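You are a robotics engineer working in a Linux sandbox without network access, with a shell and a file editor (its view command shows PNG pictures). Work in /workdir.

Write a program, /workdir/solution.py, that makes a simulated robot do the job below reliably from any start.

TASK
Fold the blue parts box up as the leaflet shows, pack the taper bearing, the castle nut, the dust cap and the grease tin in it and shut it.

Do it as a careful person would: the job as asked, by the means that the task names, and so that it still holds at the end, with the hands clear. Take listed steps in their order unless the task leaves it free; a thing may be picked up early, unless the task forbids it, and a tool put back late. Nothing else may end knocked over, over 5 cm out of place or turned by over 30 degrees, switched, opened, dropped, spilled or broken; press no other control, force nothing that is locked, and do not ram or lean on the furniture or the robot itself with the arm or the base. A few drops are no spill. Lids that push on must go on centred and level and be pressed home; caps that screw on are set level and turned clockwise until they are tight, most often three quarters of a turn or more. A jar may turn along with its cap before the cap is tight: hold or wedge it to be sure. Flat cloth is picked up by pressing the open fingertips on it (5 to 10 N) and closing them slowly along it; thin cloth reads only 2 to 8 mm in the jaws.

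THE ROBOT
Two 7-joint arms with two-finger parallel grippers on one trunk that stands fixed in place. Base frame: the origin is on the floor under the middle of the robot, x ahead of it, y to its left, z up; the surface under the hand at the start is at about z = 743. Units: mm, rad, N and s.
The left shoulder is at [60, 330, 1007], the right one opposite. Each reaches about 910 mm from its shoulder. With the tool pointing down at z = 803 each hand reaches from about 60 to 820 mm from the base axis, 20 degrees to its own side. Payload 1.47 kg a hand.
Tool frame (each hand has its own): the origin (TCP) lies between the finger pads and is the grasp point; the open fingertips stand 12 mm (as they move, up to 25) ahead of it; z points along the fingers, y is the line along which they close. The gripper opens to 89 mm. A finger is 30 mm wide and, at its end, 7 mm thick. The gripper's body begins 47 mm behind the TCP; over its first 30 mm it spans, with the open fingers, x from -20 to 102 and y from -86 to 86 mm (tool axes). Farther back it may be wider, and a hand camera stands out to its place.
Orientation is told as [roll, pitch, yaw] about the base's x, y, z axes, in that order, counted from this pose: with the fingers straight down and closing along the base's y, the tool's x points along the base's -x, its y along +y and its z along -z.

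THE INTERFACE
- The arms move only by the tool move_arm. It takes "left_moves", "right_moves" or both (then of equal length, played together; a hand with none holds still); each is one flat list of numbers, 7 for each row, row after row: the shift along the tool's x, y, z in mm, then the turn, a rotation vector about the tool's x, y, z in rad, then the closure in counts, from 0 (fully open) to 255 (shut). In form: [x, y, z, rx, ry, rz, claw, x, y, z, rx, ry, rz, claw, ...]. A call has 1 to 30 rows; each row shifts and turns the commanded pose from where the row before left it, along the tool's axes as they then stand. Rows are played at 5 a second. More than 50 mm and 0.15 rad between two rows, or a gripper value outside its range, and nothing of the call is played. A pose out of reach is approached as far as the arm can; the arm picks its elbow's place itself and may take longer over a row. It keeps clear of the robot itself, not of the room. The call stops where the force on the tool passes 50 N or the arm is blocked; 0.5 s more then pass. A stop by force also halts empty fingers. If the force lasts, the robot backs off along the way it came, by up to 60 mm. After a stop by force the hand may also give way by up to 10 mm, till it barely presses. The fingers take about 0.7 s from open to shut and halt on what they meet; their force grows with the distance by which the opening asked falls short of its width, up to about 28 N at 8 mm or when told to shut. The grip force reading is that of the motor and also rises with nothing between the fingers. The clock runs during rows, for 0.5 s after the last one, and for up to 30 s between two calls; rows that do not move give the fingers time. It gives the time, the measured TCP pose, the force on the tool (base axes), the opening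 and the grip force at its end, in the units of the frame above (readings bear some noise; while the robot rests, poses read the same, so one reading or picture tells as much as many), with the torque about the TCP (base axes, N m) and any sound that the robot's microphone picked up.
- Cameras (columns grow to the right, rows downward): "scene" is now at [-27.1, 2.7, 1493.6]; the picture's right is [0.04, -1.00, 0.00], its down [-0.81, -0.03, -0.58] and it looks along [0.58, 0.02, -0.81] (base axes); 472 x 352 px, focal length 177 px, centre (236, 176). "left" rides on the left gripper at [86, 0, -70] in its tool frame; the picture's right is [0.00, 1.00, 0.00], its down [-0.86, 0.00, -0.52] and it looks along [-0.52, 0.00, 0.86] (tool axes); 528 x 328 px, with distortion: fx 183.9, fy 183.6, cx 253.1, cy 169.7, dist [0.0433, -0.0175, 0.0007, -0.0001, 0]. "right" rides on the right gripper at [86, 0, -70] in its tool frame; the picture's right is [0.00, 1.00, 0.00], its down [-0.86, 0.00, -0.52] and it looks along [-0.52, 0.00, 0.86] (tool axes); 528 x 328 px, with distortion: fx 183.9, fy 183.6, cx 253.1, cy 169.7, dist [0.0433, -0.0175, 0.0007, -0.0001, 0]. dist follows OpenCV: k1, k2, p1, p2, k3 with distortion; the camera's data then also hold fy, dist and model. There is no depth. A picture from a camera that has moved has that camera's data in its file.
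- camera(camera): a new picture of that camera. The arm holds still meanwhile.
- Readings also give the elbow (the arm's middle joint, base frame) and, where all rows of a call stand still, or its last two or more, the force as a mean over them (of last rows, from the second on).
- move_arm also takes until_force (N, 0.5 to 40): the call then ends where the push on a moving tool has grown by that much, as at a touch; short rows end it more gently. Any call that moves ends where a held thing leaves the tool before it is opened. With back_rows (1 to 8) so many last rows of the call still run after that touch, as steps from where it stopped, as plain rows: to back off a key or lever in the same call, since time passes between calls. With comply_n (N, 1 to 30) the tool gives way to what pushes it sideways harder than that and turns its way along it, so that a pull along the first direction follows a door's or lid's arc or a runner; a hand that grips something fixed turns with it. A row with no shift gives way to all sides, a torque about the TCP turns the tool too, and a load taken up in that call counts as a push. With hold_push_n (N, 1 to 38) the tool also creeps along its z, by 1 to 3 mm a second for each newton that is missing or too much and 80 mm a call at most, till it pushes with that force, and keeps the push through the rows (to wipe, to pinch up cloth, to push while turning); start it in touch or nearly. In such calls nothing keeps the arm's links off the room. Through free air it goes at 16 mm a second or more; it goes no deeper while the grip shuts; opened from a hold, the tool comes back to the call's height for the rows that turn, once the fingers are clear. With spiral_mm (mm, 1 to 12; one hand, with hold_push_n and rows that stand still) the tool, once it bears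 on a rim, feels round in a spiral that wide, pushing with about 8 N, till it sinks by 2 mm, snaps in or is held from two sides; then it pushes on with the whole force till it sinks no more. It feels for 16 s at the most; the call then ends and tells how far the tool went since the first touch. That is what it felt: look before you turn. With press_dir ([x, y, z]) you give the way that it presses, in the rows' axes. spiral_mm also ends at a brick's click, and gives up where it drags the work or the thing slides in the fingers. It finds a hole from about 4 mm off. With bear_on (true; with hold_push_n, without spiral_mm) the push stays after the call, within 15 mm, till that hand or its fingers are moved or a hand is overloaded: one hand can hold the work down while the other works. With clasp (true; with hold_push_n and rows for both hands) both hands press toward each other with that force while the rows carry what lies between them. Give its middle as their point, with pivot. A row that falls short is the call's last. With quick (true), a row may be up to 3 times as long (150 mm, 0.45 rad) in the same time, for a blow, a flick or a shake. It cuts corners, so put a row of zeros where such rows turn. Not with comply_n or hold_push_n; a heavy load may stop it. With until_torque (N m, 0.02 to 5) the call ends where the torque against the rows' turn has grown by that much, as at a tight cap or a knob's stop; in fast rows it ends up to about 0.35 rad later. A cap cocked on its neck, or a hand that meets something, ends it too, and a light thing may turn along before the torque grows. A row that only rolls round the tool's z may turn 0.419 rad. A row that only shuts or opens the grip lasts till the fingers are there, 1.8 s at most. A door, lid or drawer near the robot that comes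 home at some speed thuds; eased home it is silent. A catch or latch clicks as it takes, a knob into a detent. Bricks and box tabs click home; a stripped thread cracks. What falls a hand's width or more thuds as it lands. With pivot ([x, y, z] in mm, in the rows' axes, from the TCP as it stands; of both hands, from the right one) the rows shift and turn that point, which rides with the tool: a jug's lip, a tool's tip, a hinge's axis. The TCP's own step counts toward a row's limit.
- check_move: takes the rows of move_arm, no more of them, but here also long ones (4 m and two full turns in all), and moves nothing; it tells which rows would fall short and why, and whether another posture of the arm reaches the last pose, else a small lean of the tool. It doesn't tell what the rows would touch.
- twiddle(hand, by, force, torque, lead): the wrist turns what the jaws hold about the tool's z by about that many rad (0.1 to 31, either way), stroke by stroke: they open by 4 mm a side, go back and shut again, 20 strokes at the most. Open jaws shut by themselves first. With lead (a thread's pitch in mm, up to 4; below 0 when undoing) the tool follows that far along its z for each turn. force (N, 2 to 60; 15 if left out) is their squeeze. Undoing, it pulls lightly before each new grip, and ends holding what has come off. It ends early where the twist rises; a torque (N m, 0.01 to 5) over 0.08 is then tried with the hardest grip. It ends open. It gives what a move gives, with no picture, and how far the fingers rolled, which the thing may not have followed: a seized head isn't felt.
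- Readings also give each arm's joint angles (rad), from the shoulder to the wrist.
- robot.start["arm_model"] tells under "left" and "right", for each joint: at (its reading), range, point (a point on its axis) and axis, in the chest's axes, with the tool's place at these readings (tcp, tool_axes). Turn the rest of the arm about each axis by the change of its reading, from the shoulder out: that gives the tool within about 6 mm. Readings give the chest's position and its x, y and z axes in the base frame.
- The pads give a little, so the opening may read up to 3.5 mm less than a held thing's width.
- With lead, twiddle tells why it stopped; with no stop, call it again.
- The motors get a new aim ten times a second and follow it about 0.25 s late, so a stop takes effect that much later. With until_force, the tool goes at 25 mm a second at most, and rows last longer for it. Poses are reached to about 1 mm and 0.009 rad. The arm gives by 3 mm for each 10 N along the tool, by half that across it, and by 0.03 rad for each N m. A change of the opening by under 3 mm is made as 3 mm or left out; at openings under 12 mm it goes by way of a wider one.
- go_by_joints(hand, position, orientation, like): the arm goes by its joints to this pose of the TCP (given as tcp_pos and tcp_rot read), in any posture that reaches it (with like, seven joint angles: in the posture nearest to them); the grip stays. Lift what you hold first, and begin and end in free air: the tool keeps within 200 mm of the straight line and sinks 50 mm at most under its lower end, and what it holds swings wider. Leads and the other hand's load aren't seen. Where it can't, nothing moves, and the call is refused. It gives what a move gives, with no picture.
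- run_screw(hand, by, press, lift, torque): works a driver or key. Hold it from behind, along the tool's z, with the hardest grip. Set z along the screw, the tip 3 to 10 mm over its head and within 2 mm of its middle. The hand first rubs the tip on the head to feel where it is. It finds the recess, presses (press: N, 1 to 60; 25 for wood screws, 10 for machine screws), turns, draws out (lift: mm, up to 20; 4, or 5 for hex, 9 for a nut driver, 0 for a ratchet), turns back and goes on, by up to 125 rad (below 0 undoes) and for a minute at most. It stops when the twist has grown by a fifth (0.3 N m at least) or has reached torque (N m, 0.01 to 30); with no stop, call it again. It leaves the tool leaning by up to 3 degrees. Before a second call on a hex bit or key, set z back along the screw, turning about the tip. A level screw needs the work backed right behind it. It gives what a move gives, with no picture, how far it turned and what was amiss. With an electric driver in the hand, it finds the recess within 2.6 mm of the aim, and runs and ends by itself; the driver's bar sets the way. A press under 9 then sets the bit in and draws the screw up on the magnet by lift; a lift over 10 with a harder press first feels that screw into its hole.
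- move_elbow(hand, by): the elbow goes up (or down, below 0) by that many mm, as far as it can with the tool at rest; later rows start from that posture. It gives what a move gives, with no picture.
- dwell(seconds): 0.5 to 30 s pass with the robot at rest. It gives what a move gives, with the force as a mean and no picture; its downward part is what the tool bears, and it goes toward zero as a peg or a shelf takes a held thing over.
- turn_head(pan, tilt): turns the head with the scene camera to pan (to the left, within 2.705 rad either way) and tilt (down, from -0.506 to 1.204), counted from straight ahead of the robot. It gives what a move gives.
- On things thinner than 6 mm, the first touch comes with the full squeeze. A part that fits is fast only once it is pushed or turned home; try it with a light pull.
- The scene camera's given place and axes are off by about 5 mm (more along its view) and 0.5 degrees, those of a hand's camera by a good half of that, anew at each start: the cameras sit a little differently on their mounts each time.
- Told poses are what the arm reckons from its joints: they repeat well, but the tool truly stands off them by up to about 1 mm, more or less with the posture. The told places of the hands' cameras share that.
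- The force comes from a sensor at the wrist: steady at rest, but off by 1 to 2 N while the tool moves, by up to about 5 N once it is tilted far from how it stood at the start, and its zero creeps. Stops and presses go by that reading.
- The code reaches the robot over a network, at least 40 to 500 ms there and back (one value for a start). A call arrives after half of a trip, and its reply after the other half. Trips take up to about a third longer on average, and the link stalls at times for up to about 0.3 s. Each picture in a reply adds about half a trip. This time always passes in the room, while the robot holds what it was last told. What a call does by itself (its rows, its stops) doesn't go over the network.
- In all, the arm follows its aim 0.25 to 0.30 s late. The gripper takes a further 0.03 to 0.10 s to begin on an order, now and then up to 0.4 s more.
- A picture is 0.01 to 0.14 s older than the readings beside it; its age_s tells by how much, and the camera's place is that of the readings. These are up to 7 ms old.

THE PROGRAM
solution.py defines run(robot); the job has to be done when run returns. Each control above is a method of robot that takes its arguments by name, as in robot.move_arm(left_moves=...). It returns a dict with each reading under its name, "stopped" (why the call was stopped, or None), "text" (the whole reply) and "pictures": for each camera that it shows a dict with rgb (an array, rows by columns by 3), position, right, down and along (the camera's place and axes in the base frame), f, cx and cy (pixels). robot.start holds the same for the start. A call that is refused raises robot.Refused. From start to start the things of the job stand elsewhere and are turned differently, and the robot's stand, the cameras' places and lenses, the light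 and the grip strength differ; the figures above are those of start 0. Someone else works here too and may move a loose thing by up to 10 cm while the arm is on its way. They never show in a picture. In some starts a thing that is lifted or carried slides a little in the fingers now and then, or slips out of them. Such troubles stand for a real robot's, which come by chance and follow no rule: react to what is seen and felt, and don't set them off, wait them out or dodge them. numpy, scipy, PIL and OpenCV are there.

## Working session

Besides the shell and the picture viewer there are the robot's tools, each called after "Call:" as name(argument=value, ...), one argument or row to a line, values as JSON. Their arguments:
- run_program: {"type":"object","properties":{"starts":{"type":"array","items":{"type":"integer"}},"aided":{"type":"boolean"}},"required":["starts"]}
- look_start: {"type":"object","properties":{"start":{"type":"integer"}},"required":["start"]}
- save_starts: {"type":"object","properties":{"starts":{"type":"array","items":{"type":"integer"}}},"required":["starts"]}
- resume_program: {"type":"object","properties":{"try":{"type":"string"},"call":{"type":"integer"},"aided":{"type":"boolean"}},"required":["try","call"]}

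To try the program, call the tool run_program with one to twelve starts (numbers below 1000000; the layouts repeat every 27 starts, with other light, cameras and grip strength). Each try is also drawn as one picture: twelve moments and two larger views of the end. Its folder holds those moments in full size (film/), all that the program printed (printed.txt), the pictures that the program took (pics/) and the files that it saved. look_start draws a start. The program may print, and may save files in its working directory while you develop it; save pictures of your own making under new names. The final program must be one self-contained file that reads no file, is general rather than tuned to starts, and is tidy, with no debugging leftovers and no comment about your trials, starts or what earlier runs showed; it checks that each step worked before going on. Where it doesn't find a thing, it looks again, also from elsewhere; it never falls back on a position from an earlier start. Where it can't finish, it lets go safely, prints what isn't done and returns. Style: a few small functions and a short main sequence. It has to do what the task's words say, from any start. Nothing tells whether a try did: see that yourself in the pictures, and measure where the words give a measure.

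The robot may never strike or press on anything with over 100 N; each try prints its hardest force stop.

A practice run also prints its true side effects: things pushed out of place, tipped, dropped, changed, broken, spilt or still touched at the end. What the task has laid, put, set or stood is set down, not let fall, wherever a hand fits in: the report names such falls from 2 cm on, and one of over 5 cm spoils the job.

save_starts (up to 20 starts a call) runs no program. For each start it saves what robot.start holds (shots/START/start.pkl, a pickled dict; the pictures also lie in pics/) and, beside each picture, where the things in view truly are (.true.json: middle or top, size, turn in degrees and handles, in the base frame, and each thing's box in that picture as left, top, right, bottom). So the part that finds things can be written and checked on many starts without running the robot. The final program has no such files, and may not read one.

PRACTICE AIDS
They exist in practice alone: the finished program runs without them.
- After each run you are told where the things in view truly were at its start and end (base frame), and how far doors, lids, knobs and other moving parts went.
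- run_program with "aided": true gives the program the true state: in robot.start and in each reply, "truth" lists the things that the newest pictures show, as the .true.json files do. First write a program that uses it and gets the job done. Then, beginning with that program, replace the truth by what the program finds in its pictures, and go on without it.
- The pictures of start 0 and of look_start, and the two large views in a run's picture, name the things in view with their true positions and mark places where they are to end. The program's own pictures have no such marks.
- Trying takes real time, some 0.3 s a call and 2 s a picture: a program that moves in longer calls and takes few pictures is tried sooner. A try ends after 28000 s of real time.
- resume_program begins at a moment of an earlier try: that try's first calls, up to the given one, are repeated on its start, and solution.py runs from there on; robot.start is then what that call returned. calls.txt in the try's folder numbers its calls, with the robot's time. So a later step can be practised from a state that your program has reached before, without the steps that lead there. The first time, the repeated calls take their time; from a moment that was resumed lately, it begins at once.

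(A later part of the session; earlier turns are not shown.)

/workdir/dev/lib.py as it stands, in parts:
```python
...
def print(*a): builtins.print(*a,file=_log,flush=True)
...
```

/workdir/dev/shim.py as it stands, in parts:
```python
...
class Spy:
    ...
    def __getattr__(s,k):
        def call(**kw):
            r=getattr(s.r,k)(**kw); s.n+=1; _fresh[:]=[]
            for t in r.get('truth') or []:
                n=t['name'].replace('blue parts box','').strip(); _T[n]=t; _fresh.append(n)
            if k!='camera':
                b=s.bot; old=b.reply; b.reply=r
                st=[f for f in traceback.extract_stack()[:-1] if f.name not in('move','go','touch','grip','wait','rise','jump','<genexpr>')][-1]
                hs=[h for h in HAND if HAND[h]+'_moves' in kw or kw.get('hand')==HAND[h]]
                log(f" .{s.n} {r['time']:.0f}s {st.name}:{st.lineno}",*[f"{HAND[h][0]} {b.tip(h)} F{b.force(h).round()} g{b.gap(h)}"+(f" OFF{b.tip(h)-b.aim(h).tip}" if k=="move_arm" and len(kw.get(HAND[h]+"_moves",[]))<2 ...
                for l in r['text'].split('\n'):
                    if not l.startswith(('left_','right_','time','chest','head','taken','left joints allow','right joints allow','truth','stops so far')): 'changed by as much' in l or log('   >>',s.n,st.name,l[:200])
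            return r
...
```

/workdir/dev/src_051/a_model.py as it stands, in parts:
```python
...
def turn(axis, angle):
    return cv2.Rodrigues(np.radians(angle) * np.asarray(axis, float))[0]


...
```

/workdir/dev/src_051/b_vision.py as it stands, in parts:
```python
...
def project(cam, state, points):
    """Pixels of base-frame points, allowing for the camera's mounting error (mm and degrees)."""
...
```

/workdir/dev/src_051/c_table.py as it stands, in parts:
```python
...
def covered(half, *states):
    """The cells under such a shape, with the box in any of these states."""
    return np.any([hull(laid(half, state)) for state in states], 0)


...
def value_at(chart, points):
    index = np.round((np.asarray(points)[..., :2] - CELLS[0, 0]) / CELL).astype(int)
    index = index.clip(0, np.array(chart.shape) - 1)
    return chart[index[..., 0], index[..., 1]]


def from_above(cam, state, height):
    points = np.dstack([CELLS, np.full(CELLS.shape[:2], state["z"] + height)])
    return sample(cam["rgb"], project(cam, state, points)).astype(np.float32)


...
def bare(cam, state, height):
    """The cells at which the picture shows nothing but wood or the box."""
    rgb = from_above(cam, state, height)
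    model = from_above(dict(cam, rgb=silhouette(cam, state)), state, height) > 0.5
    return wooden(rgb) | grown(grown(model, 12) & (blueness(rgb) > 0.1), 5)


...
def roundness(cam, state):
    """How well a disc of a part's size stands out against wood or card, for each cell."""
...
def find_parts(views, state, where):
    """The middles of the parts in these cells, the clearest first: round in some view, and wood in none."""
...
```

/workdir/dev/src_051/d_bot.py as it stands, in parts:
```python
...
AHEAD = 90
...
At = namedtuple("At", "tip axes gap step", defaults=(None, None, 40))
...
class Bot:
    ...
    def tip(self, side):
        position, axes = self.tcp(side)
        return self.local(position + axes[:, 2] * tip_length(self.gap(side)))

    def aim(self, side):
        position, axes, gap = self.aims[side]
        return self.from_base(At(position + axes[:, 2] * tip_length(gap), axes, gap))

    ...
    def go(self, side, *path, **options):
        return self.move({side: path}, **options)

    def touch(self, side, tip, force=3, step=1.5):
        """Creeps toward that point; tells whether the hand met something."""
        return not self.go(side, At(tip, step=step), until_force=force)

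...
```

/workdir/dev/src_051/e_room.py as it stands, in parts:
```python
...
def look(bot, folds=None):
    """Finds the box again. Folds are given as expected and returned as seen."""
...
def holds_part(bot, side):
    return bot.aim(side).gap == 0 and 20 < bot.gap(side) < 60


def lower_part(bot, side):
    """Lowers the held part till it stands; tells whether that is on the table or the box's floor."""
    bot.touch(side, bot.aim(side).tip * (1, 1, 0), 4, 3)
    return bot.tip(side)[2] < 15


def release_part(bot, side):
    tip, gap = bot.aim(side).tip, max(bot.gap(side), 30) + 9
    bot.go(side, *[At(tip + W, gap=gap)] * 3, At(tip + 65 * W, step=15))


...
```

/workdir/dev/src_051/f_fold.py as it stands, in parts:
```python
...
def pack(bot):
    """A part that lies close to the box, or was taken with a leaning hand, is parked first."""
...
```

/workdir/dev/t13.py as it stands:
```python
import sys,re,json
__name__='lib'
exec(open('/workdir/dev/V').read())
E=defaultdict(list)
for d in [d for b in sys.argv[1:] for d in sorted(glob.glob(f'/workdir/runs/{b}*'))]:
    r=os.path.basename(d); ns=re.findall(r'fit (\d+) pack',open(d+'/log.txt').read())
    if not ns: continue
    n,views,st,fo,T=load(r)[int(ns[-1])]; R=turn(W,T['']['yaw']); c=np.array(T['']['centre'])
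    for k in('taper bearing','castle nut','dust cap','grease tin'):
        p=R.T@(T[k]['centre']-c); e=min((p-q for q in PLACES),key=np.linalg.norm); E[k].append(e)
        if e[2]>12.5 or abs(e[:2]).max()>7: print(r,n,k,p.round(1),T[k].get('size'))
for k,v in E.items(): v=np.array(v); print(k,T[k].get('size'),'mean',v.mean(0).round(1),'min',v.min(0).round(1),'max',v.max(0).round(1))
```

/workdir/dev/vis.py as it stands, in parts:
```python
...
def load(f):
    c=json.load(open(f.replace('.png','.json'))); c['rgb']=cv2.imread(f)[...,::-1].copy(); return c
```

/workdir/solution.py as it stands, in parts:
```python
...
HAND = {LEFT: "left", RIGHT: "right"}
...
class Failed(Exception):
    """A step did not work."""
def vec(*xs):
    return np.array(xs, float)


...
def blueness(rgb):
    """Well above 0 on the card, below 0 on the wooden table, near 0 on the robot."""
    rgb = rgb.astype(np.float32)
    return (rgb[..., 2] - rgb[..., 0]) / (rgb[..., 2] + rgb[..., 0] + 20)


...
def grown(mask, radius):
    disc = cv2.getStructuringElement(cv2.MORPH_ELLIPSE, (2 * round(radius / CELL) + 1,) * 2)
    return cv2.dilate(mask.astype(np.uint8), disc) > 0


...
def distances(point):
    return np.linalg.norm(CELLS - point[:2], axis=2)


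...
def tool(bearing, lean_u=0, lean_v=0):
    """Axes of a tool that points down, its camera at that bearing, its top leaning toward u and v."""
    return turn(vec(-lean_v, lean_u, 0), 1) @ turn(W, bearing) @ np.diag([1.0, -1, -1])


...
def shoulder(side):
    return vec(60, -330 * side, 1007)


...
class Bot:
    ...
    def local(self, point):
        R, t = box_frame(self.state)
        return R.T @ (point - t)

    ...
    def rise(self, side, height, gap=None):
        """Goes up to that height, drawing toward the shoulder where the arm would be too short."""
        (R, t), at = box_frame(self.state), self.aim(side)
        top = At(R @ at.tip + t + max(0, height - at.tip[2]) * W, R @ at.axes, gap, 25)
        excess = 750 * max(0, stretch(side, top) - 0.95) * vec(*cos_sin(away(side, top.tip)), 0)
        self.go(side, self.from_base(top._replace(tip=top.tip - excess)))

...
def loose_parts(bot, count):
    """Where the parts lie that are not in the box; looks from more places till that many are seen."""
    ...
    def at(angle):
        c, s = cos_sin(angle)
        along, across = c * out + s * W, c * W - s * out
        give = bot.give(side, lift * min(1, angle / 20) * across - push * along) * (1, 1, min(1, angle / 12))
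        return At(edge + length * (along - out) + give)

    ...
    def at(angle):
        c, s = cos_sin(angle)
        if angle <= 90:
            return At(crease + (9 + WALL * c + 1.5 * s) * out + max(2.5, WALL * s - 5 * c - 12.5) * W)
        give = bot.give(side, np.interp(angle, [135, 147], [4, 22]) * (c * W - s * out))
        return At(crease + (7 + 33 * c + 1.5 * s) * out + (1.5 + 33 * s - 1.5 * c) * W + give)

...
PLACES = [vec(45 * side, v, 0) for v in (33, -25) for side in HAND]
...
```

View /workdir/dev/m.png

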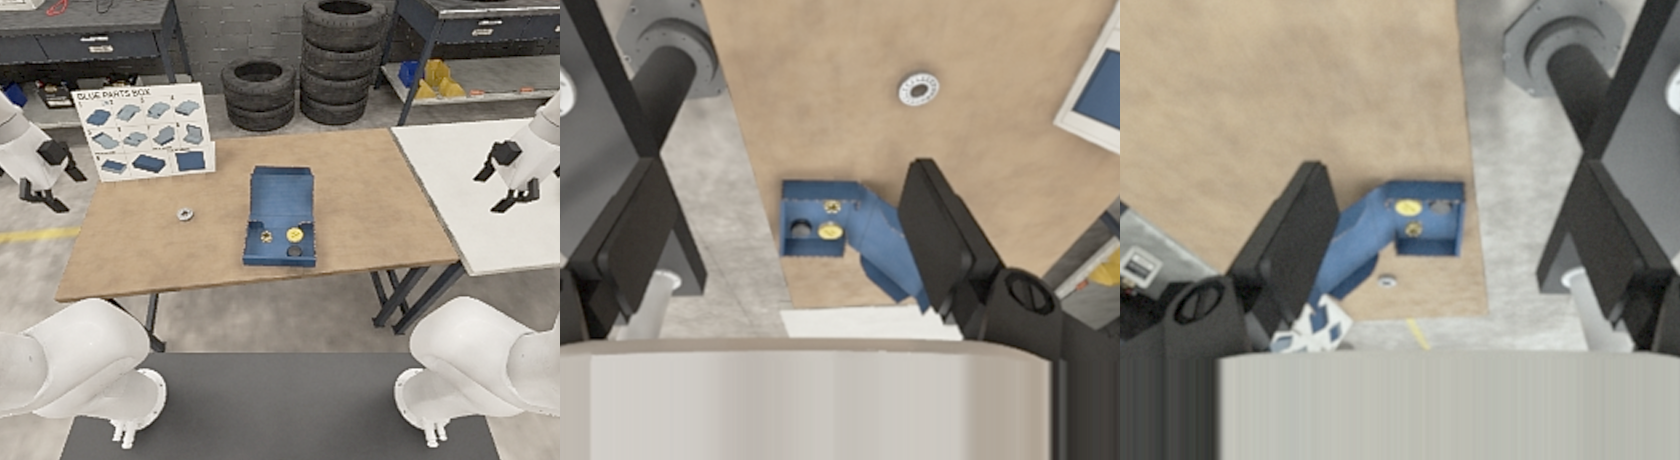

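```bash
cd /workdir && sed -n '/^fit 406/,/STEP shut/p' runs/051_start58/log.txt | grep -v survey | cut -c1-120 | head -14; grep -E '^parts.*\][a-z]*([0-9]{3}|[2-9][0-9]|1[3-9])( |$)' runs/04[89]*/log.txt runs/05*/log.txt; cat > dev/t17.py <<'EOF'
__name__='lib'
exec(open('/workdir/dev/V').read())
import zlib,base64
r='051_start58'; n,views,st,fo,T=load(r)[406]; st=defaultdict(float,st)
d=pickle.loads(zlib.decompress(base64.b64decode(open(f'runs/{r}/pack.txt').read().split()[1])))
tray = covered([(110, -75), (110, 75)], st); ro=[roundness(c,st) for c in views]
for p in find_parts(views,st,(d['on_table']>5)&(d['off_stand']>15)&~tray): print(p.round(),[round(float(value_at(x,p)),2) for x in ro],[project(c,st,p[None]+9*W).round() for c in views])
cv2.imwrite('dev/m.png',np.hstack([np.vstack([from_above(c,st,9),np.dstack([bare(c,st,9)*255]*3)])[np.r_[20:300,400:680],130:520] for c in views])[...,::-1])
EOF
python3 dev/t17.py
```

```text
fit 406 loose_parts n=868 err [0.1 2.9] 0.1
parts [614. 325.]ing3 [1098. -212.]tin604
 .407 791s pick_up:695 l [-327.7  121.1   95.5] F[-0. -0. -0.] g88.4 
parts [609. 326.]ing3
 .409 793s pick_up:701 l [-328.5  115.2   35.8] F[ 0. -0. -0.] g75.8 
 .410 795s pick_up:702 l [-328.5  115.3    3.8] F[ 0.  0. -0.] g75.8 
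 .411 797s pick_up:704 l [-328.1  115.1    6.8] F[-0.  0.  0.] g51.1 
 .412 798s pick_up:705 l [-328.4  115.3   34. ] F[-0.  0. -1.] g51.1 
 .413 803s put_in:1179 l [-44.2 -24.6  59. ] F[-0.  0. -2.] g51.1 
fit 415 put_in n=274 err [-0.4  2.1] 0.5
 .416 804s put_in:1184 l [-45.  -25.2  59.7] F[ 0.  0. -2.] g51.1 
 .417 808s lower_part:715 l [-44.6 -24.1   9.6] F[0. 0. 0.] g51.1 
 .418 811s release_part:721 l [-44.3 -25.   73.1] F[0. 0. 0.] g60.7 
 .419 812s put_in:1188 l [-130.8  -20.5  130.7] F[-0.  0.  0.] g60.7 
runs/048_start28/log.txt:parts [640. 377.]nut0 [536. 421.]ing2 [ 653. -100.]cap2 [774. -44.]tin14
runs/048_start28/log.txt:parts [554. 509.]nut1 [536. 421.]ing2 [ 653. -100.]cap2 [774. -44.]tin14
runs/048_start28/log.txt:parts [554. 509.]nut1 [536. 421.]ing2 [ 651. -229.]cap4 [774. -44.]tin14
runs/048_start28/log.txt:parts [536. 421.]ing2 [554. 508.]nut1 [ 651. -230.]cap5 [ 755. -120.]tin15
runs/051_start58/log.txt:parts [614. 325.]ing3 [1098. -212.]tin604
[614. 325. 749.] [0.83, 0.82, 0.52] [array([[174., 159.]]), array([[333., 155.]]), array([[211., 277.]])]
[1098. -212.  749.] [0.8, 0.11, 0.31] [array([[264., 107.]]), array([[419., 265.]]), array([[ -4., 193.]])][ WARN:0@1.172] global loadsave.cpp:1063 imwrite_ Unsupported depth image for selected encoder is fallbacked to CV_8U.
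```

View /workdir/dev/m.png

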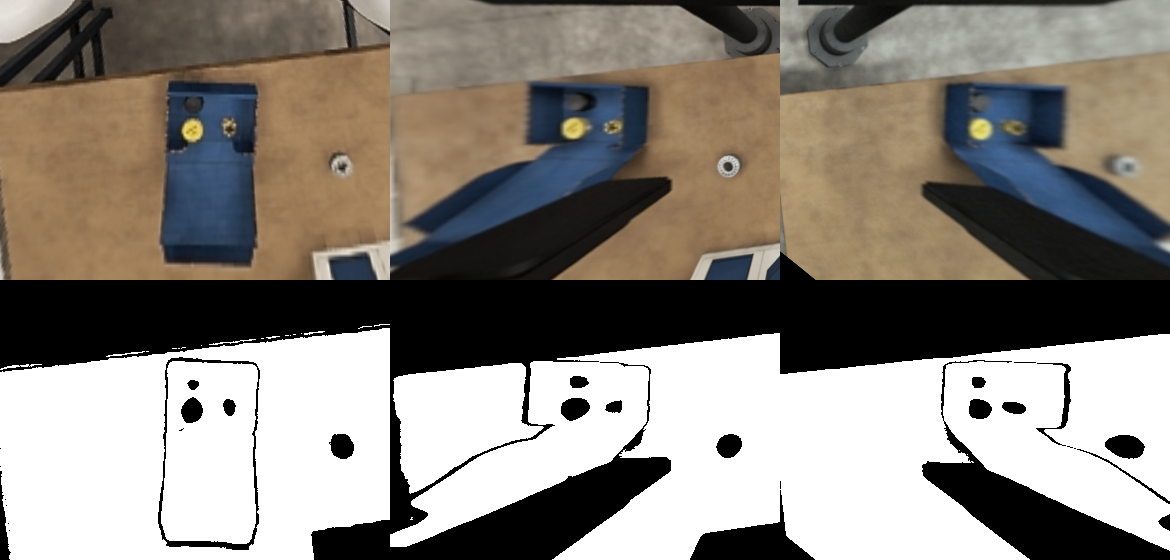

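```bash
cd /workdir && dev/P <<'EOF'
@@ a
from itertools import product
==>
from itertools import permutations, product
@@ c
PART_HEIGHT = 18
==>
PART_HEIGHT = 18
PARTS = {"taper bearing": (-0.04, 0.03), "castle nut": (-0.28, -0.04),      # blueness, and brightness against wood
         "dust cap": (-0.04, -0.33), "grease tin": (-0.44, 0.26)}
@@ c
        score[close] = 0
    return parts
==>
        score[close] = 0
    return parts


def in_listed_order(views, state, parts):
    """Sorts the parts that are still to be packed by their looks."""
    def looks(part):
        rgb, _ = max(charts, key=lambda chart: value_at(chart[1], part))
        body, wood = rgb[distances(part) < 18].mean(0), np.median(rgb[abs(distances(part) - 42) < 6], 0)
        return vec(blueness(body), (body[1] - wood[1]) / (body[1] + wood[1] + 1))

    charts = [(from_above(cam, state, PART_HEIGHT), roundness(cam, state)) for cam in views]
    seen, expected = np.array([looks(part) for part in parts]), list(PARTS.values())[-len(parts):]
    order = min(permutations(range(len(parts))), key=lambda order: np.sum((seen[list(order)] - expected) ** 2))
    return [parts[i] for i in order]
@@ e
def folded(bot):
==>
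REACH = np.min([distances(shoulder(side)) for side in HAND], 0)     # of each cell, from the nearer shoulder


def folded(bot):
@@ e
        parts = find_parts(views, bot.state, (bot.on_table > 5) & (bot.off_stand > 15) & ~tray)
        if len(parts) >= count:
            return parts[:count]
==>
        parts = find_parts(views, bot.state, (bot.on_table > 5) & (bot.off_stand > 15) & (REACH < 920) & ~tray)
        if len(parts) >= count:
            return in_listed_order(views, bot.state, parts[:count])
@@ e
    far = np.min([distances(shoulder(side)) for side in HAND], 0) > 660
    awkward = grown(taken, 35) | far | (bot.off_stand < 100)
    for _ in range(10):
        part, *others = sorted(loose_parts(bot, 4), key=lambda place: (not value_at(awkward, place), place[0]))
==>
    awkward = grown(taken, 35) | (REACH > 660) | (bot.off_stand < 100)
    for _ in range(10):
        part, *others = sorted(loose_parts(bot, len(PARTS)), key=lambda at: (not value_at(awkward, at), at[0]))
@@ f
        part, *others = sorted(loose_parts(bot, len(places)), key=lambda part: abs(bot.local(part)[0]))
==>
        part, *others = loose_parts(bot, len(places))
@@ f
@retried
def crease_wing(bot, side):
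    """Squeezes a wing against the lid, so that it springs back to just over a right angle."""
==>
def crease_wing(bot, side, tight):
    """Squeezes a wing against the lid, down to that opening; returns the angle to which it springs back."""
@@ f
for gap in (25, 21, 17, 13, 13)])
==>
for gap in (25, 21, 17, tight, tight)])
@@ f
"back": 81, "lid": 8})[0] > 87
==>
"back": 81, "lid": 8})[0]
@@ f
    """Turns the pinched wing in as far as the hand can follow, then creases it."""
==>
    """Turns the pinched wing in as far as the hand can follow, then creases it till it stays square."""
@@ f
    crease_wing(bot, side)
    bot.go
==>
    if not any(crease_wing(bot, side, tight) > least for tight, least in ((13, 90), (12, 87), (11, 84))):
        raise Failed("could not crease a wing")
    bot.go
@@ d
OPEN = 88.9
==>
OPEN = 88.9
ROUGH_HEIGHT = 743                  # of the table, until it is felt
@@ d
yaw=-90, z=743)
==>
yaw=-90, z=ROUGH_HEIGHT)
@@ d
    def reading(self, side, name):
==>
    def call(self, control, **arguments):
        self.reply = getattr(self.robot, control)(**arguments)
        self.clicks += self.reply["text"].count("click")

    def reading(self, side, name):
@@ d
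        self.reply = self.robot.move_arm(**moves, **options)
        stopped, text = self.reply["stopped"], self.reply["text"]
        self.clicks += text.count("click")
==>
        self.call("move_arm", **moves, **options)
        stopped, text = self.reply["stopped"], self.reply["text"]
@@ d
        self.reply = self.robot.dwell(seconds=seconds)
==>
        self.call("dwell", seconds=seconds)
@@ d
        self.reply = self.robot.go_by_joints(
            hand=HAND[side], position=position.tolist(),
            orientation=Rotation.from_matrix(axes @ tool(180)).as_euler("xyz").tolist(),
            like=vec(side * bearing, 0, 0, 1.7, 0, 1.2, np.clip(roll, -3, 3)).tolist())
==>
        self.call("go_by_joints", hand=HAND[side], position=position.tolist(),
                  orientation=Rotation.from_matrix(axes @ tool(180)).as_euler("xyz").tolist(),
                  like=vec(side * bearing, 0, 0, 1.7, 0, 1.2, np.clip(roll, -3, 3)).tolist())
@@ e
    bot.reply = bot.robot.turn_head(pan=0, tilt=0.95)
==>
    bot.call("turn_head", pan=0, tilt=0.95)
EOF
sed -i "s/not in('move','go',/not in('call','move','go',/" dev/shim.py
cat > dev/inject.py <<'EOF'

# ---- fault injection (dev only)
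PLACES[:] = [vec(45 * side, v, 0) for v in (18, -25) for side in HAND]
_cw=crease_wing; _cn=[0]
def crease_wing(bot,side,tight):
    _cn[0]+=1
    return _cw(bot,side,20 if _cn[0]==1 else tight)
_tw=take_wall; _tn=[0]
def take_wall(bot,side,*a):
    _tn[0]+=1
    if _tn[0] in(1,3): bot.state['x']+=22
    return _tw(bot,side,*a)
EOF
dev/B; cat dev/inject.py >> solution.py
```

```text
1409 lines
```

Call:
run_program(
  starts=[55,57,62,74],
  aided=true,
)

```text
start 55: the program ran to its end; ended at 955 s after 488 calls; force stops 0; side effects: none; picture: runs/052_start55/film.png
truly, at the start (base frame, mm): blue parts box middle [558.0, 178.0, 740.0], turned -79.0 degrees; taper bearing middle [534.0, 422.0, 746.0], turned -64.0 degrees; blue parts box inside top [560.0, 178.0, 741.0], turned -79.0 degrees; castle nut middle [640.0, 377.0, 747.0], turned -16.0 degrees; dust cap middle [652.0, -98.0, 747.0], turned -64.0 degrees; grease tin middle [760.0, -42.0, 747.0], turned 175.0 degrees; blue parts box right front ear middle [488.0, 35.0, 740.0], turned to -0.0 degrees (shut 90.0, open 0.0); blue parts box right side middle [581.0, 52.0, 740.0], turned to 0.0 degrees (shut 90.0, open 0.0); blue parts box right back ear middle [672.0, 69.0, 740.0], turned to 0.0 degrees (shut 90.0, open 0.0); blue parts box front wall middle [466.0, 161.0, 740.0], turned to -0.0 degrees (shut 90.0, open 0.0); blue parts box wall top middle [442.0, 156.0, 740.0], turned to -0.0 degrees (shut 90.0, open 0.0); blue parts box inner wall middle [418.0, 152.0, 740.0], turned to 0.0 degrees (shut 90.0, open 0.0); blue parts box back wall middle [650.0, 195.0, 740.0], turned to -0.0 degrees (shut 90.0, open 0.0); blue parts box right lid wing middle [761.0, 96.0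, 740.0], turned to 0.0 degrees (shut 90.0, open 0.0)
truly, at the end (base frame, mm): blue parts box inside top [498.0, 17.0, 741.0], turned -92.0 degrees; blue parts box right lid wing middle [497.0, -85.0, 765.0], turned to 90.1 degrees (shut 90.0, open 0.0); blue parts box right side middle [492.0, -89.0, 761.0], turned to 90.5 degrees (shut 90.0, open 0.0); blue parts box left lid wing middle [505.0, 118.0, 765.0], turned to 94.7 degrees (shut 90.0, open 0.0); blue parts box left side middle [500.0, 124.0, 761.0], turned to 90.0 degrees (shut 90.0, open 0.0); blue parts box wall top middle [428.0, 20.0, 783.0], turned to 86.7 degrees (shut 90.0, open 0.0); blue parts box lid middle [503.0, 17.0, 781.0], turned to 94.0 degrees (shut 90.0, open 0.0); blue parts box inner wall middle [432.0, 20.0, 762.0], turned to 92.3 degrees (shut 90.0, open 0.0); blue parts box front wall middle [424.0, 20.0, 761.0], turned to 89.3 degrees (shut 90.0, open 0.0); blue parts box back wall middle [569.0, 15.0, 761.0], turned to 87.1 degrees (shut 90.0, open 0.0)
truly, parts that move: blue parts box right front ear turns from 90 (shut) to 0 (open) degrees: -0 at the start, -75.9 to 142.9 on the way, 89.6 at the end; blue parts box right side turns from 90 (shut) to 0 (open) degrees: 0 at the start, 0 to 159.8 on the way, 90.5 at the end; blue parts box right back ear turns from 90 (shut) to 0 (open) degrees: 0 at the start, -75.8 to 149.4 on the way, 89.4 at the end; blue parts box front wall turns from 90 (shut) to 0 (open) degrees: -0 at the start, -0 to 90.6 on the way, 89.3 at the end; blue parts box wall top turns from 90 (shut) to 0 (open) degrees: -0 at the start, -0 to 98.4 on the way, 86.7 at the end; blue parts box inner wall turns from 90 (shut) to 0 (open) degrees: 0 at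 the start, 0 to 109.1 on the way, 92.3 at the end; blue parts box back wall turns from 90 (shut) to 0 (open) degrees: -0 at the start, -0.8 to 90.6 on the way, 87.1 at the end; blue parts box right lid wing turns from 90 (shut) to 0 (open) degrees: 0 at the start, -1 to 155.2 on the way, 90.1 at the end
The box is folded, packed and shut.

start 57: the program ran to its end; ended at 977 s after 479 calls; force stops 0; side effects: none; picture: runs/052_start57/film.png
truly, at the start (base frame, mm): blue parts box middle [556.0, -136.0, 738.0], turned -91.0 degrees; taper bearing middle [646.0, 78.0, 745.0], turned -157.0 degrees; blue parts box inside top [558.0, -136.0, 740.0], turned -91.0 degrees; castle nut middle [415.0, 32.0, 746.0], turned -165.0 degrees; dust cap middle [403.0, -350.0, 746.0], turned 156.0 degrees; grease tin middle [575.0, -400.0, 746.0], turned 164.0 degrees; blue parts box left front ear middle [462.0, -7.0, 738.0], turned to -0.0 degrees (shut 90.0, open 0.0); blue parts box left side middle [558.0, -8.0, 738.0], turned to 0.0 degrees (shut 90.0, open 0.0); blue parts box front wall middle [463.0, -135.0, 738.0], turned to -0.0 degrees (shut 90.0, open 0.0); blue parts box wall top middle [438.0, -135.0, 738.0], turned to -0.0 degrees (shut 90.0, open 0.0); blue parts box inner wall middle [414.0, -134.0, 738.0], turned to 0.0 degrees (shut 90.0, open 0.0); blue parts box left back ear middle [650.0, -9.0, 738.0], turned to 0.0 degrees (shut 90.0, open 0.0); blue parts box right front ear middle [460.0, -263.0, 738.0], turned to -0.0 degrees (shut 90.0, open 0.0); blue parts box back wall middle [650.0, -137.0, 738.0], turned to -0.0 degrees (shut 90.0, open 0.0); blue parts box right side middle [555.0, -264.0, 738.0], turned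 to 0.0 degrees (shut 90.0, open 0.0); blue parts box left lid wing middle [742.0, -20.0, 738.0], turned to 0.0 degrees (shut 90.0, open 0.0)
truly, at the end (base frame, mm): blue parts box inside top [476.0, 3.0, 740.0], turned -94.0 degrees; blue parts box right lid wing middle [472.0, -98.0, 764.0], turned to 91.1 degrees (shut 90.0, open 0.0); blue parts box right side middle [467.0, -102.0, 760.0], turned to 90.5 degrees (shut 90.0, open 0.0); blue parts box left side middle [482.0, 110.0, 760.0], turned to 89.6 degrees (shut 90.0, open 0.0); blue parts box left lid wing middle [486.0, 104.0, 764.0], turned to 92.7 degrees (shut 90.0, open 0.0); blue parts box lid middle [481.0, 3.0, 780.0], turned to 94.3 degrees (shut 90.0, open 0.0); blue parts box wall top middle [406.0, 8.0, 782.0], turned to 88.7 degrees (shut 90.0, open 0.0); blue parts box inner wall middle [410.0, 8.0, 761.0], turned to 90.4 degrees (shut 90.0, open 0.0); blue parts box front wall middle [403.0, 9.0, 760.0], turned to 89.3 degrees (shut 90.0, open 0.0); blue parts box back wall middle [547.0, -2.0, 760.0], turned to 87.1 degrees (shut 90.0, open 0.0)
truly, parts that move: blue parts box left front ear turns from 90 (shut) to 0 (open) degrees: -0 at the start, -76.1 to 144.3 on the way, 89.5 at the end; blue parts box left side turns from 90 (shut) to 0 (open) degrees: 0 at the start, 0 to 159.9 on the way, 89.6 at the end; blue parts box front wall turns from 90 (shut) to 0 (open) degrees: -0 at the start, -0 to 90.6 on the way, 89.3 at the end; blue parts box wall top turns from 90 (shut) to 0 (open) degrees: -0 at the start, -0 to 98 on the way, 88.7 at the end; blue parts box inner wall turns from 90 (shut) to 0 (open) degrees: 0 at the start, 0 to 108.9 on the way, 90.4 at the end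; blue parts box left back ear turns from 90 (shut) to 0 (open) degrees: 0 at the start, -76.1 to 142.4 on the way, 89.3 at the end; blue parts box right front ear turns from 90 (shut) to 0 (open) degrees: -0 at the start, -74.1 to 141.8 on the way, 89.6 at the end; blue parts box back wall turns from 90 (shut) to 0 (open) degrees: -0 at the start, -0.9 to 90.6 on the way, 87.1 at the end
The box is folded, packed and shut.

start 62: the program ran to its end; ended at 1058 s after 515 calls; force stops 0; side effects: none; picture: runs/052_start62/film.png
truly, at the start (base frame, mm): blue parts box middle [482.0, 49.0, 737.0], turned -114.0 degrees; taper bearing middle [515.0, 237.0, 744.0], turned -57.0 degrees; blue parts box inside top [484.0, 48.0, 739.0], turned -114.0 degrees; castle nut middle [639.0, 206.0, 745.0], turned -116.0 degrees; dust cap middle [685.0, -217.0, 745.0], turned -10.0 degrees; grease tin middle [548.0, -354.0, 745.0], turned 138.0 degrees; blue parts box left front ear middle [447.0, 204.0, 737.0], turned to -0.0 degrees (shut 90.0, open 0.0); blue parts box left side middle [534.0, 166.0, 737.0], turned to 0.0 degrees (shut 90.0, open 0.0); blue parts box right back ear middle [515.0, -106.0, 737.0], turned to 0.0 degrees (shut 90.0, open 0.0); blue parts box right lid wing middle [603.0, -134.0, 737.0], turned to 0.0 degrees (shut 90.0, open 0.0); blue parts box right side middle [431.0, -68.0, 737.0], turned to 0.0 degrees (shut 90.0, open 0.0); blue parts box front wall middle [397.0, 87.0, 737.0], turned to -0.0 degrees (shut 90.0, open 0.0); blue parts box wall top middle [374.0, 97.0, 737.0], turned to -0.0 degrees (shut 90.0, open 0.0); blue parts box inner wall middle [352.0, 106.0, 737.0], turned to 0.0 degrees (shut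 90.0, open 0.0); blue parts box left back ear middle [619.0, 128.0, 737.0], turned to 0.0 degrees (shut 90.0, open 0.0); blue parts box lid middle [648.0, -25.0, 737.0], turned to 0.0 degrees (shut 90.0, open 0.0)
truly, at the end (base frame, mm): blue parts box inside top [477.0, 1.0, 739.0], turned -91.0 degrees; blue parts box right side middle [473.0, -105.0, 759.0], turned to 90.6 degrees (shut 90.0, open 0.0); blue parts box right lid wing middle [478.0, -100.0, 762.0], turned to 92.5 degrees (shut 90.0, open 0.0); blue parts box left side middle [478.0, 107.0, 759.0], turned to 90.6 degrees (shut 90.0, open 0.0); blue parts box left lid wing middle [483.0, 102.0, 762.0], turned to 93.9 degrees (shut 90.0, open 0.0); blue parts box wall top middle [407.0, 3.0, 781.0], turned to 87.7 degrees (shut 90.0, open 0.0); blue parts box lid middle [483.0, 1.0, 778.0], turned to 94.5 degrees (shut 90.0, open 0.0); blue parts box inner wall middle [411.0, 3.0, 760.0], turned to 91.3 degrees (shut 90.0, open 0.0); blue parts box front wall middle [404.0, 3.0, 759.0], turned to 89.3 degrees (shut 90.0, open 0.0); blue parts box back wall middle [548.0, -1.0, 759.0], turned to 87.2 degrees (shut 90.0, open 0.0); leaflet middle [826.0, 380.0, 869.0], turned -91.0 degrees
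truly, parts that move: blue parts box left front ear turns from 90 (shut) to 0 (open) degrees: -0 at the start, -75.6 to 142.6 on the way, 89.6 at the end; blue parts box left side turns from 90 (shut) to 0 (open) degrees: 0 at the start, 0 to 159.7 on the way, 90.6 at the end; blue parts box right back ear turns from 90 (shut) to 0 (open) degrees: 0 at the start, -74.3 to 149.8 on the way, 89.4 at the end; blue parts box right lid wing turns from 90 (shut) to 0 (open) degrees: 0 at the start, -1.1 to 160.8 on the way, 92.5 at the end; blue parts box right side turns from 90 (shut) to 0 (open) degrees: 0 at the start, 0 to 159.3 on the way, 90.6 at the end; blue parts box front wall turns from 90 (shut) to 0 (open) degrees: -0 at the start, -0 to 90.6 on the way, 89.3 at the end; blue parts box wall top turns from 90 (shut) to 0 (open) degrees: -0 at the start, -0 to 98.5 on the way, 87.7 at the end; blue parts box inner wall turns from 90 (shut) to 0 (open) degrees: 0 at the start, 0 to 109.4 on the way, 91.3 at the end
The box is folded, packed and shut.

start 74: the program ran to its end; ended at 983 s after 494 calls; force stops 0; side effects: none; picture: runs/052_start74/film.png
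truly, at the start (base frame, mm): blue parts box middle [584.0, -159.0, 741.0], turned -94.0 degrees; taper bearing middle [786.0, 18.0, 747.0], turned -111.0 degrees; blue parts box inside top [586.0, -159.0, 742.0], turned -94.0 degrees; castle nut middle [589.0, 116.0, 748.0], turned -113.0 degrees; dust cap middle [547.0, -401.0, 749.0], turned -9.0 degrees; grease tin middle [416.0, -367.0, 748.0], turned 155.0 degrees; blue parts box right front ear middle [481.0, -281.0, 741.0], turned to -0.0 degrees (shut 90.0, open 0.0); blue parts box right side middle [576.0, -287.0, 741.0], turned to 0.0 degrees (shut 90.0, open 0.0); blue parts box right back ear middle [668.0, -293.0, 741.0], turned to 0.0 degrees (shut 90.0, open 0.0); blue parts box front wall middle [491.0, -153.0, 741.0], turned to -0.0 degrees (shut 90.0, open 0.0); blue parts box wall top middle [466.0, -151.0, 741.0], turned to -0.0 degrees (shut 90.0, open 0.0); blue parts box inner wall middle [442.0, -150.0, 741.0], turned to -0.0 degrees (shut 90.0, open 0.0); blue parts box back wall middle [677.0, -165.0, 741.0], turned to -0.0 degrees (shut 90.0, open 0.0); blue parts box right lid wing middle [760.0, -289.0, 741.0], turned to 0.0 degrees (shut 90.0, open 0.0); blue parts box left front ear middle [498.0, -25.0, 741.0], turned to -0.0 degrees (shut 90.0, open 0.0); blue parts box lid middle [765.0, -171.0, 741.0], turned to -0.0 degrees (shut 90.0, open 0.0)
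truly, at the end (base frame, mm): blue parts box middle [528.0, -30.0, 741.0], turned -94.0 degrees; blue parts box inside top [530.0, -30.0, 742.0], turned -94.0 degrees; blue parts box left side middle [535.0, 76.0, 762.0], turned to 89.8 degrees (shut 90.0, open 0.0); blue parts box right lid wing middle [526.0, -132.0, 766.0], turned to 90.3 degrees (shut 90.0, open 0.0); blue parts box right side middle [521.0, -136.0, 762.0], turned to 90.5 degrees (shut 90.0, open 0.0); blue parts box left lid wing middle [540.0, 70.0, 766.0], turned to 95.6 degrees (shut 90.0, open 0.0); blue parts box wall top middle [460.0, -26.0, 784.0], turned to 87.6 degrees (shut 90.0, open 0.0); blue parts box lid middle [535.0, -31.0, 782.0], turned to 94.5 degrees (shut 90.0, open 0.0); blue parts box inner wall middle [463.0, -26.0, 763.0], turned to 91.4 degrees (shut 90.0, open 0.0); blue parts box front wall middle [456.0, -25.0, 762.0], turned to 89.3 degrees (shut 90.0, open 0.0); blue parts box back wall middle [601.0, -35.0, 762.0], turned to 87.2 degrees (shut 90.0, open 0.0)
truly, parts that move: blue parts box right front ear turns from 90 (shut) to 0 (open) degrees: -0 at the start, -75 to 145.5 on the way, 89.6 at the end; blue parts box right side turns from 90 (shut) to 0 (open) degrees: 0 at the start, 0 to 159.5 on the way, 90.5 at the end; blue parts box right back ear turns from 90 (shut) to 0 (open) degrees: 0 at the start, -75 to 147.4 on the way, 89.4 at the end; blue parts box front wall turns from 90 (shut) to 0 (open) degrees: -0 at the start, -0 to 90.6 on the way, 89.3 at the end; blue parts box wall top turns from 90 (shut) to 0 (open) degrees: -0 at the start, -0 to 98 on the way, 87.6 at the end; blue parts box inner wall turns from 90 (shut) to 0 (open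) degrees: -0 at the start, -0 to 109.2 on the way, 91.4 at the end; blue parts box back wall turns from 90 (shut) to 0 (open) degrees: -0 at the start, -0.8 to 90.6 on the way, 87.2 at the end; blue parts box right lid wing turns from 90 (shut) to 0 (open) degrees: 0 at the start, -1.1 to 160.5 on the way, 90.3 at the end
The box is folded, packed and shut.
```

```bash
cd /workdir && for d in runs/052*; do echo == $d; grep -E 'fit.*crease_wing' $d/log.txt | grep -oE '[LR]LW [0-9]+/[0-9]+' | tr '\n' ' '; sed -n '/STEP pack/,$p' $d/log.txt | grep -A1 pick_up | grep '^parts' | grep -oE '[a-z]{3}[0-9]+' | tr '\n' ' '; sed -n '/STEP pack/,$p' $d/log.txt | grep lower_part | grep -oE ' [lr] \[[^]]*\]' | tr -d '\n'; echo; done; grep -E 'take_wall|leave_wall' runs/052_start55/log.txt | cut -c1-130;  grep -E 'crease_wing' runs/052_start74/log.txt | head -14| cut -c1-130; sed -i 's/or abs(e\[:2\]).max()>7//' dev/t13.py; python3 dev/t13.py 052
```

```text
== runs/052_start55
RLW 93/91 LLW 97/96 ing3 nut1 nut1 cap1 tin5  l [-45.5  17.7   6.9] l [-44.5 -24.6   7.5] r [44.7 18.2 15.7] r [45.8 13.1 15.7] r [44.1 23.  15.6] r [43.9  8.1 15.5] r [45.7 27.7 15.7] r [ 44.1 -25.    7.4]
== runs/052_start57
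RLW 82/82 RLW 92/92 LLW 94/94 ing2 nut0 cap1 tin4  l [-44.5  18.6   8.2] l [-44.6 -25.8   6. ] r [45.4 18.2  6.6] r [ 44.6 -25.8  24.7] r [ 44.7 -29.9  23.3] r [ 45.4 -20.1  24.2] r [ 45.1 -34.9   7.8]
== runs/052_start62
RLW 77/84 RLW 96/93 LLW 98/95 ing1 nut1 cap1 cap1 cap1 tin5  l [-44.6  18.3   5.6] l [-44.3 -24.7   6.7] r [43.8 17.8  9.2] r [ 44.9 -25.   25.5] r [ 44.  -29.7  23.5] r [ 45.  -20.3  24.3] r [ 45.  -35.4   9.4]
== runs/052_start74
RLW 83/83 RLW 94/91 LLW 96/97 ing2 nut1 nut1 nut1 cap1 tin4  l [-44.6  19.5   5.9] l [-247.9  142.5    6. ] l [-44.7 -25.    8.3] r [45.  17.9  6.7] r [ 44.1 -25.4  24.7] r [ 45.4 -30.4  24.2] r [ 44.9 -19.2  24.6] r [ 45.3 -35.6   8. ]
 .232 464s take_wall:994 r [ 61.4 -68.1  76.9] F[-0. -0.  0.] g40.0 
 .233 466s take_wall:995 r [ 61.6 -67.3  45.9] F[-0. -1.  2.] g40.0 
 .234 469s leave_wall:1004 r [151.6 -68.1 165.5] F[-0. -1. -0.] g40.0 
fit 236 take_wall n=446 err [-0.9  1.9] -0.0
 .237 472s take_wall:994 r [ 63.  -69.   77.5] F[-0. -0. -0.] g40.0 
 .238 475s take_wall:995 r [ 63.2 -69.2  11.3] F[-0. -0. -0.] g40.0 
 .239 476s take_wall:995 r [ 63.3 -69.2  10.7] F[-0. -0.  0.] g9.6 
 .240 477s take_wall:996 r [ 62.1 -67.5  10.7] F[-0. -0.  2.] g9.6 
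 .250 503s leave_wall:1004 r [152.4 -66.7 129.3] F[-0. -0. -0.] g40.4 
 .251 506s take_wall:994 l [-62.2 -68.5  76.6] F[-1. -0. -0.] g39.6 
 .252 509s take_wall:995 l [-61.7 -68.2  12.1] F[-0.  0. -0.] g39.6 
 .253 510s take_wall:995 l [-61.8 -68.2  11.4] F[-0. -0.  0.] g9.6 IW=93
 .254 511s take_wall:996 l [-61.5 -68.   11.3] F[-1. -1.  4.] g9.6 
 .270 554s leave_wall:1004 l [-152.6  -66.4  131.5] F[-0. -0. -0.] g40.4 BW=84 lid=6
 .314 657s take_wall:994 l [-69.5 -67.3  77.3] F[-0. -1. -0.] g39.6 
 .315 659s take_wall:995 l [-70.  -67.7  49.6] F[-1. -1.  1.] g40.0 
 .316 662s leave_wall:1004 l [-159.8  -67.9  169.6] F[-0. -0. -0.] g39.6 
fit 318 take_wall n=291 err [-0.3  3.1] -0.2
 .319 665s take_wall:994 l [-70.3 -68.2  76.6] F[-0. -0. -1.] g39.6 
 .320 668s take_wall:995 l [-71.  -67.9  12. ] F[-0. -0. -1.] g39.6 
 .321 669s take_wall:995 l [-70.7 -67.7  11.4] F[-0.  0. -0.] g9.6 
 .322 670s take_wall:996 l [-70.5 -67.5  11.3] F[-1. -1.  4.] g9.6 
 .329 690s leave_wall:1004 l [-160.2  -69.   131. ] F[-0. -0. -1.] g40.4 
 .265 552s crease_wing:1107 r [140.9  67.7 127.9] F[ 0. -0.  0.] g24.8 
 .266 556s crease_wing:1108 r [ 79.8  63.7 127.9] F[ 1. -2.  0.] g25.2 RLW=139
 .267 558s crease_wing:1109 r [ 80.   64.1 128.2] F[ 1. -1. -0.] g20.9 RLW=149
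 .268 564s crease_wing:1110 
 .269 565s crease_wing:1111 r [ 79.8  49.8 128.1] F[-0. -0. -0.] g52.4 RLW=83
 .270 569s crease_wing:1112 r [149.2  50.4 215.7] F[-0. -0. -0.] g88.7 
fit 272 crease_wing n=165 err [-1.1  3. ] -0.4 RLW 83/83 BW 79/81 lid 10/7
 .273 572s crease_wing:1107 r [140.   67.6 128.4] F[-0.  0. -0.] g26.5 
 .274 577s crease_wing:1108 r [ 81.   65.5 126.9] F[2. 1. 0.] g26.5 RLW=137
 .275 579s crease_wing:1109 r [ 81.6  69.5 127.4] F[ 3.  3. -0.] g13.1 BW=80 LF=2 RLW=160
 .276 584s crease_wing:1110 
 .277 586s crease_wing:1111 r [ 80.9  50.6 127.3] F[ 0.  3. -0.] g52.4 RLW=91
 .278 590s crease_wing:1112 r [149.1  49.3 214.6] F[-0. -0.  0.] g88.7 
fit 280 crease_wing n=173 err [-2.  3.] 0.2 RLW 94/91 BW 77/80 lid 12/8
taper bearing [52.0, 52.0, 16.0] mean [ -0.  -15.3   9.5] min [ -1.1 -16.8   9. ] max [  0.7 -13.4  10. ]
castle nut [33.0, 35.0, 18.0] mean [ 1.  -1.8 10.5] min [-0.7 -3.8 10. ] max [ 1.9 -0.4 11. ]
dust cap [51.0, 51.0, 18.0] mean [ -0.8 -12.5  10.8] min [ -2.3 -16.3  10. ] max [ 0.1 -5.4 11. ]
grease tin [50.0, 50.0, 18.0] mean [-0.8 -4.5 10.5] min [-1.2 -7.8 10. ] max [-0.3  2.5 11. ]
```

```bash
cd /workdir && for r in 052_start74 052_start62; do sed -n '/STEP pack/,$p' runs/$r/log.txt | grep -E '^parts|left the tool|pick_up:7[12]' | grep -vE 'g(88|7[56])' | cut -c1-100 | sed -n '5,22p' | awk '!(/pick_up/ && p++%2)'; echo; done; dev/P <<'EOF'
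@@ e
    """Lowers the held part till it stands; tells whether that is on the table or the box's floor."""
...
    return bot.tip(side)[2] < 15
==>
    """Lowers the held part till it stands; returns the height of the fingertips."""
    bot.touch(side, bot.aim(side).tip * (1, 1, 0), 4, 3)
    return bot.tip(side)[2]
@@ f
OVER_WALL = 58      # height of the fingertips that takes a part over a wall
==>
OVER_WALL = 52      # the lift that takes a part over a wall
@@ f
    """Carries the held part low past the lid and over a side wall, and feels for the floor at that place."""
...
        release_part(bot, side)
==>
    """Carries the held part low to a side wall, feels how it hangs, lifts it over and feels for the floor."""
    (u, _, w), axes = bot.aim(side)[:2]
    ahead = turn(W, AHEAD - np.degrees(np.arctan2(axes[1, 0], axes[0, 0]))) @ axes
    beside = 180 * np.sign(u) * U
    bot.go(side, At(vec(u, 0, w), step=25), At(beside + w * W, ahead, step=25))
    hang = lower_part(bot, side) if holds_part(bot, side) else w
    bot.go(side, *[At(point + (hang + OVER_WALL) * W, step=20) for point in (beside, beside, place)])
    if holds_part(bot, side):
        look(bot)
        for shift, lift in ((0, 0), (-5, 8), (5, 8), (-9, 8), (0, 8)):
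            bot.go(side, At(place + vec(0, shift, bot.aim(side).tip[2] + lift)))
            if lower_part(bot, side) < hang + 11:
                break
        release_part(bot, side)
EOF
dev/B
```

```text
parts [ 548. -403.]cap2 [603. 214.]nut1 [ 421. -370.]tin5
 .362 750s pick_up:716 l [-247.4   57.5   94.7] F[-0.  0. -0.] g86.4 
parts [602. 214.]nut1
 .367 757s pick_up:726 l [-246.7   56.3   32. ] F[-1. -0. -1.] g0.0 
parts [ 549. -403.]cap3 [689. 165.]nut1 [ 421. -368.]tin5
parts [689. 166.]nut1
 .380 776s pick_up:726 l [-202.6  144.9   31.4] F[-1.  0. -1.] g30.1 
parts [ 549. -403.]cap3 [688. 212.]nut0 [ 421. -369.]tin5
parts [688. 211.]nut1
 .396 804s pick_up:726 l [-247.5  141.4   31.5] F[-1.  0. -1.] g30.1 
parts [ 549. -402.]cap2 [ 420. -368.]tin4
parts [ 548. -402.]cap1
 .421 842s pick_up:726 r [371.8  30.4  34. ] F[-0. -1. -0.] g50.8 
parts [ 420. -368.]tin4

parts [600. 315.]nut2 [ 684. -249.]cap3 [ 552. -357.]tin4
 .378 806s pick_up:716 l [-313.5  116.4   94.4] F[0. 1. 0.] g86.6 
parts [603. 313.]nut1
 .383 814s pick_up:726 l [-311.9  119.9   32.5] F[ 0.  0. -0.] g33.1 
parts [ 684. -249.]cap3 [ 552. -356.]tin4
parts [ 687. -247.]cap1
 .408 856s pick_up:726 r [246.7 213.9  32.6] F[-0. -0.  0.] g0.0 
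parts [ 606. -308.]cap4 [ 552. -357.]tin5
parts [ 610. -307.]cap1
 .421 878s pick_up:726 r [307.6 137.3  34. ] F[-0. -0.  0.] g50.2 
   >> 422 put_in stopped in row 6 (right hand): the held thing left the tool; the commanded pose is 
parts [ 551. -357.]tin3 [ 528. -301.]cap2
parts [ 530. -300.]cap1
 .442 910s pick_up:726 r [302.6  58.   34.3] F[-0. -0.  0.] g49.0 

1410 lines
```

```bash
cd /workdir && dev/P <<'EOF'
@@ e
        if len(parts) >= count:
            return in_listed_order(views, bot.state, parts[:count])
    raise Failed("did not find all the parts")
==>
        if len(parts) >= count:
            break
    if not parts:
        raise Failed("did not find all the parts")
    return in_listed_order(views, bot.state, parts[:count])
@@ e
    for side in HAND:
        bot.rise(side, 300 if bot.off_stand is None else 200, OPEN)
==>
    mapped = bot.off_stand is not None
    for side in HAND:
        bot.rise(side, 200 if mapped else 300, OPEN)
@@ e
def mounts(*names):
==>
def mounts(*names):
    """By about how much these cameras may sit off their told places (mm) and axes (degrees)."""
@@ f
def fold_side(bot, side):
==>
def fold_side(bot, side):
    """Pries a side wall off the table, then pushes it over until it stays upright."""
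@@ f
def fold_ear(bot, side, end):
==>
def fold_ear(bot, side, end):
    """Pushes an ear round its upright crease until it stays square to its side wall."""
@@ f
def fold_front_wall(bot):
==>
def fold_front_wall(bot):
    """It has worked when the wall stands upright, feels flat and its tabs have clicked."""
@@ f
    """Step 9."""
==>
    """Step 9: the lid goes over and its tuck behind the front wall; it has to stay down by itself."""
@@ f
def lid_opening(bot, back, lid, tuck=49):
==>
def lid_opening(bot, back, lid, tuck=49):
    """By how much the lid is seen to stand open, given the folds that are expected."""
@@ f
        lid_opening(bot, back=90, lid=69, tuck=49)
==>
        look(bot, dict(back=90, lid=69))
@@ f
    """A part that lies close to the box, or was taken with a leaning hand, is parked first."""
==>
    """Packs the parts in turn. One that lies close to the box, or needs a leaning hand, is parked first."""
EOF
dev/B final; python3 - <<'EOF'
import ast,re,collections
s=open('/workdir/solution.py').read(); t=ast.parse(s)
use=collections.Counter(n.id for n in ast.walk(t) if isinstance(n,ast.Name) and isinstance(n.ctx,ast.Load))+collections.Counter(n.attr for n in ast.walk(t) if isinstance(n,ast.Attribute))
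for n in ast.walk(t):
    if isinstance(n,(ast.FunctionDef,ast.ClassDef)) and not use[n.name]: print('unused',n.name)
    if isinstance(n,ast.Name) and isinstance(n.ctx,ast.Store) and not use[n.id] and n.id!='_': print('unused var',n.id,n.lineno)
    if isinstance(n,ast.alias) and not use[n.asname or n.name]: print('unused import',n.name)
    if isinstance(n,ast.FunctionDef):
        u={m.id for m in ast.walk(n) if isinstance(m,ast.Name) and isinstance(m.ctx,ast.Load)}
        for m in ast.walk(n):
            k=m.arg if isinstance(m,ast.arg) else m.id if isinstance(m,ast.Name) else None
            if k and k not in u and k!='_': print('local unused',n.name,k)
        if n.end_lineno-n.lineno>24: print('long',n.name,n.end_lineno-n.lineno)
print([i+1 for i,l in enumerate(s.split('\n')) if len(l)>120], re.findall(r'.*(?:truth|open\(|pickle|trial|start \d).*',s))
EOF
```

```text
1346 lines
long make_panels 25
long match_edges 32
unused run
unused __init__
[] ['    trial = state.copy()', '            trial |= search(views, trial, [{name: angle} for angle in [expected] + angles])', '        follow(views, trial)', '    changes, fitting = refine(views, trial, dict(x=6, y=6, yaw=3) | dict.fromkeys(folds, 4))', '        state |= trial | changes']
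```

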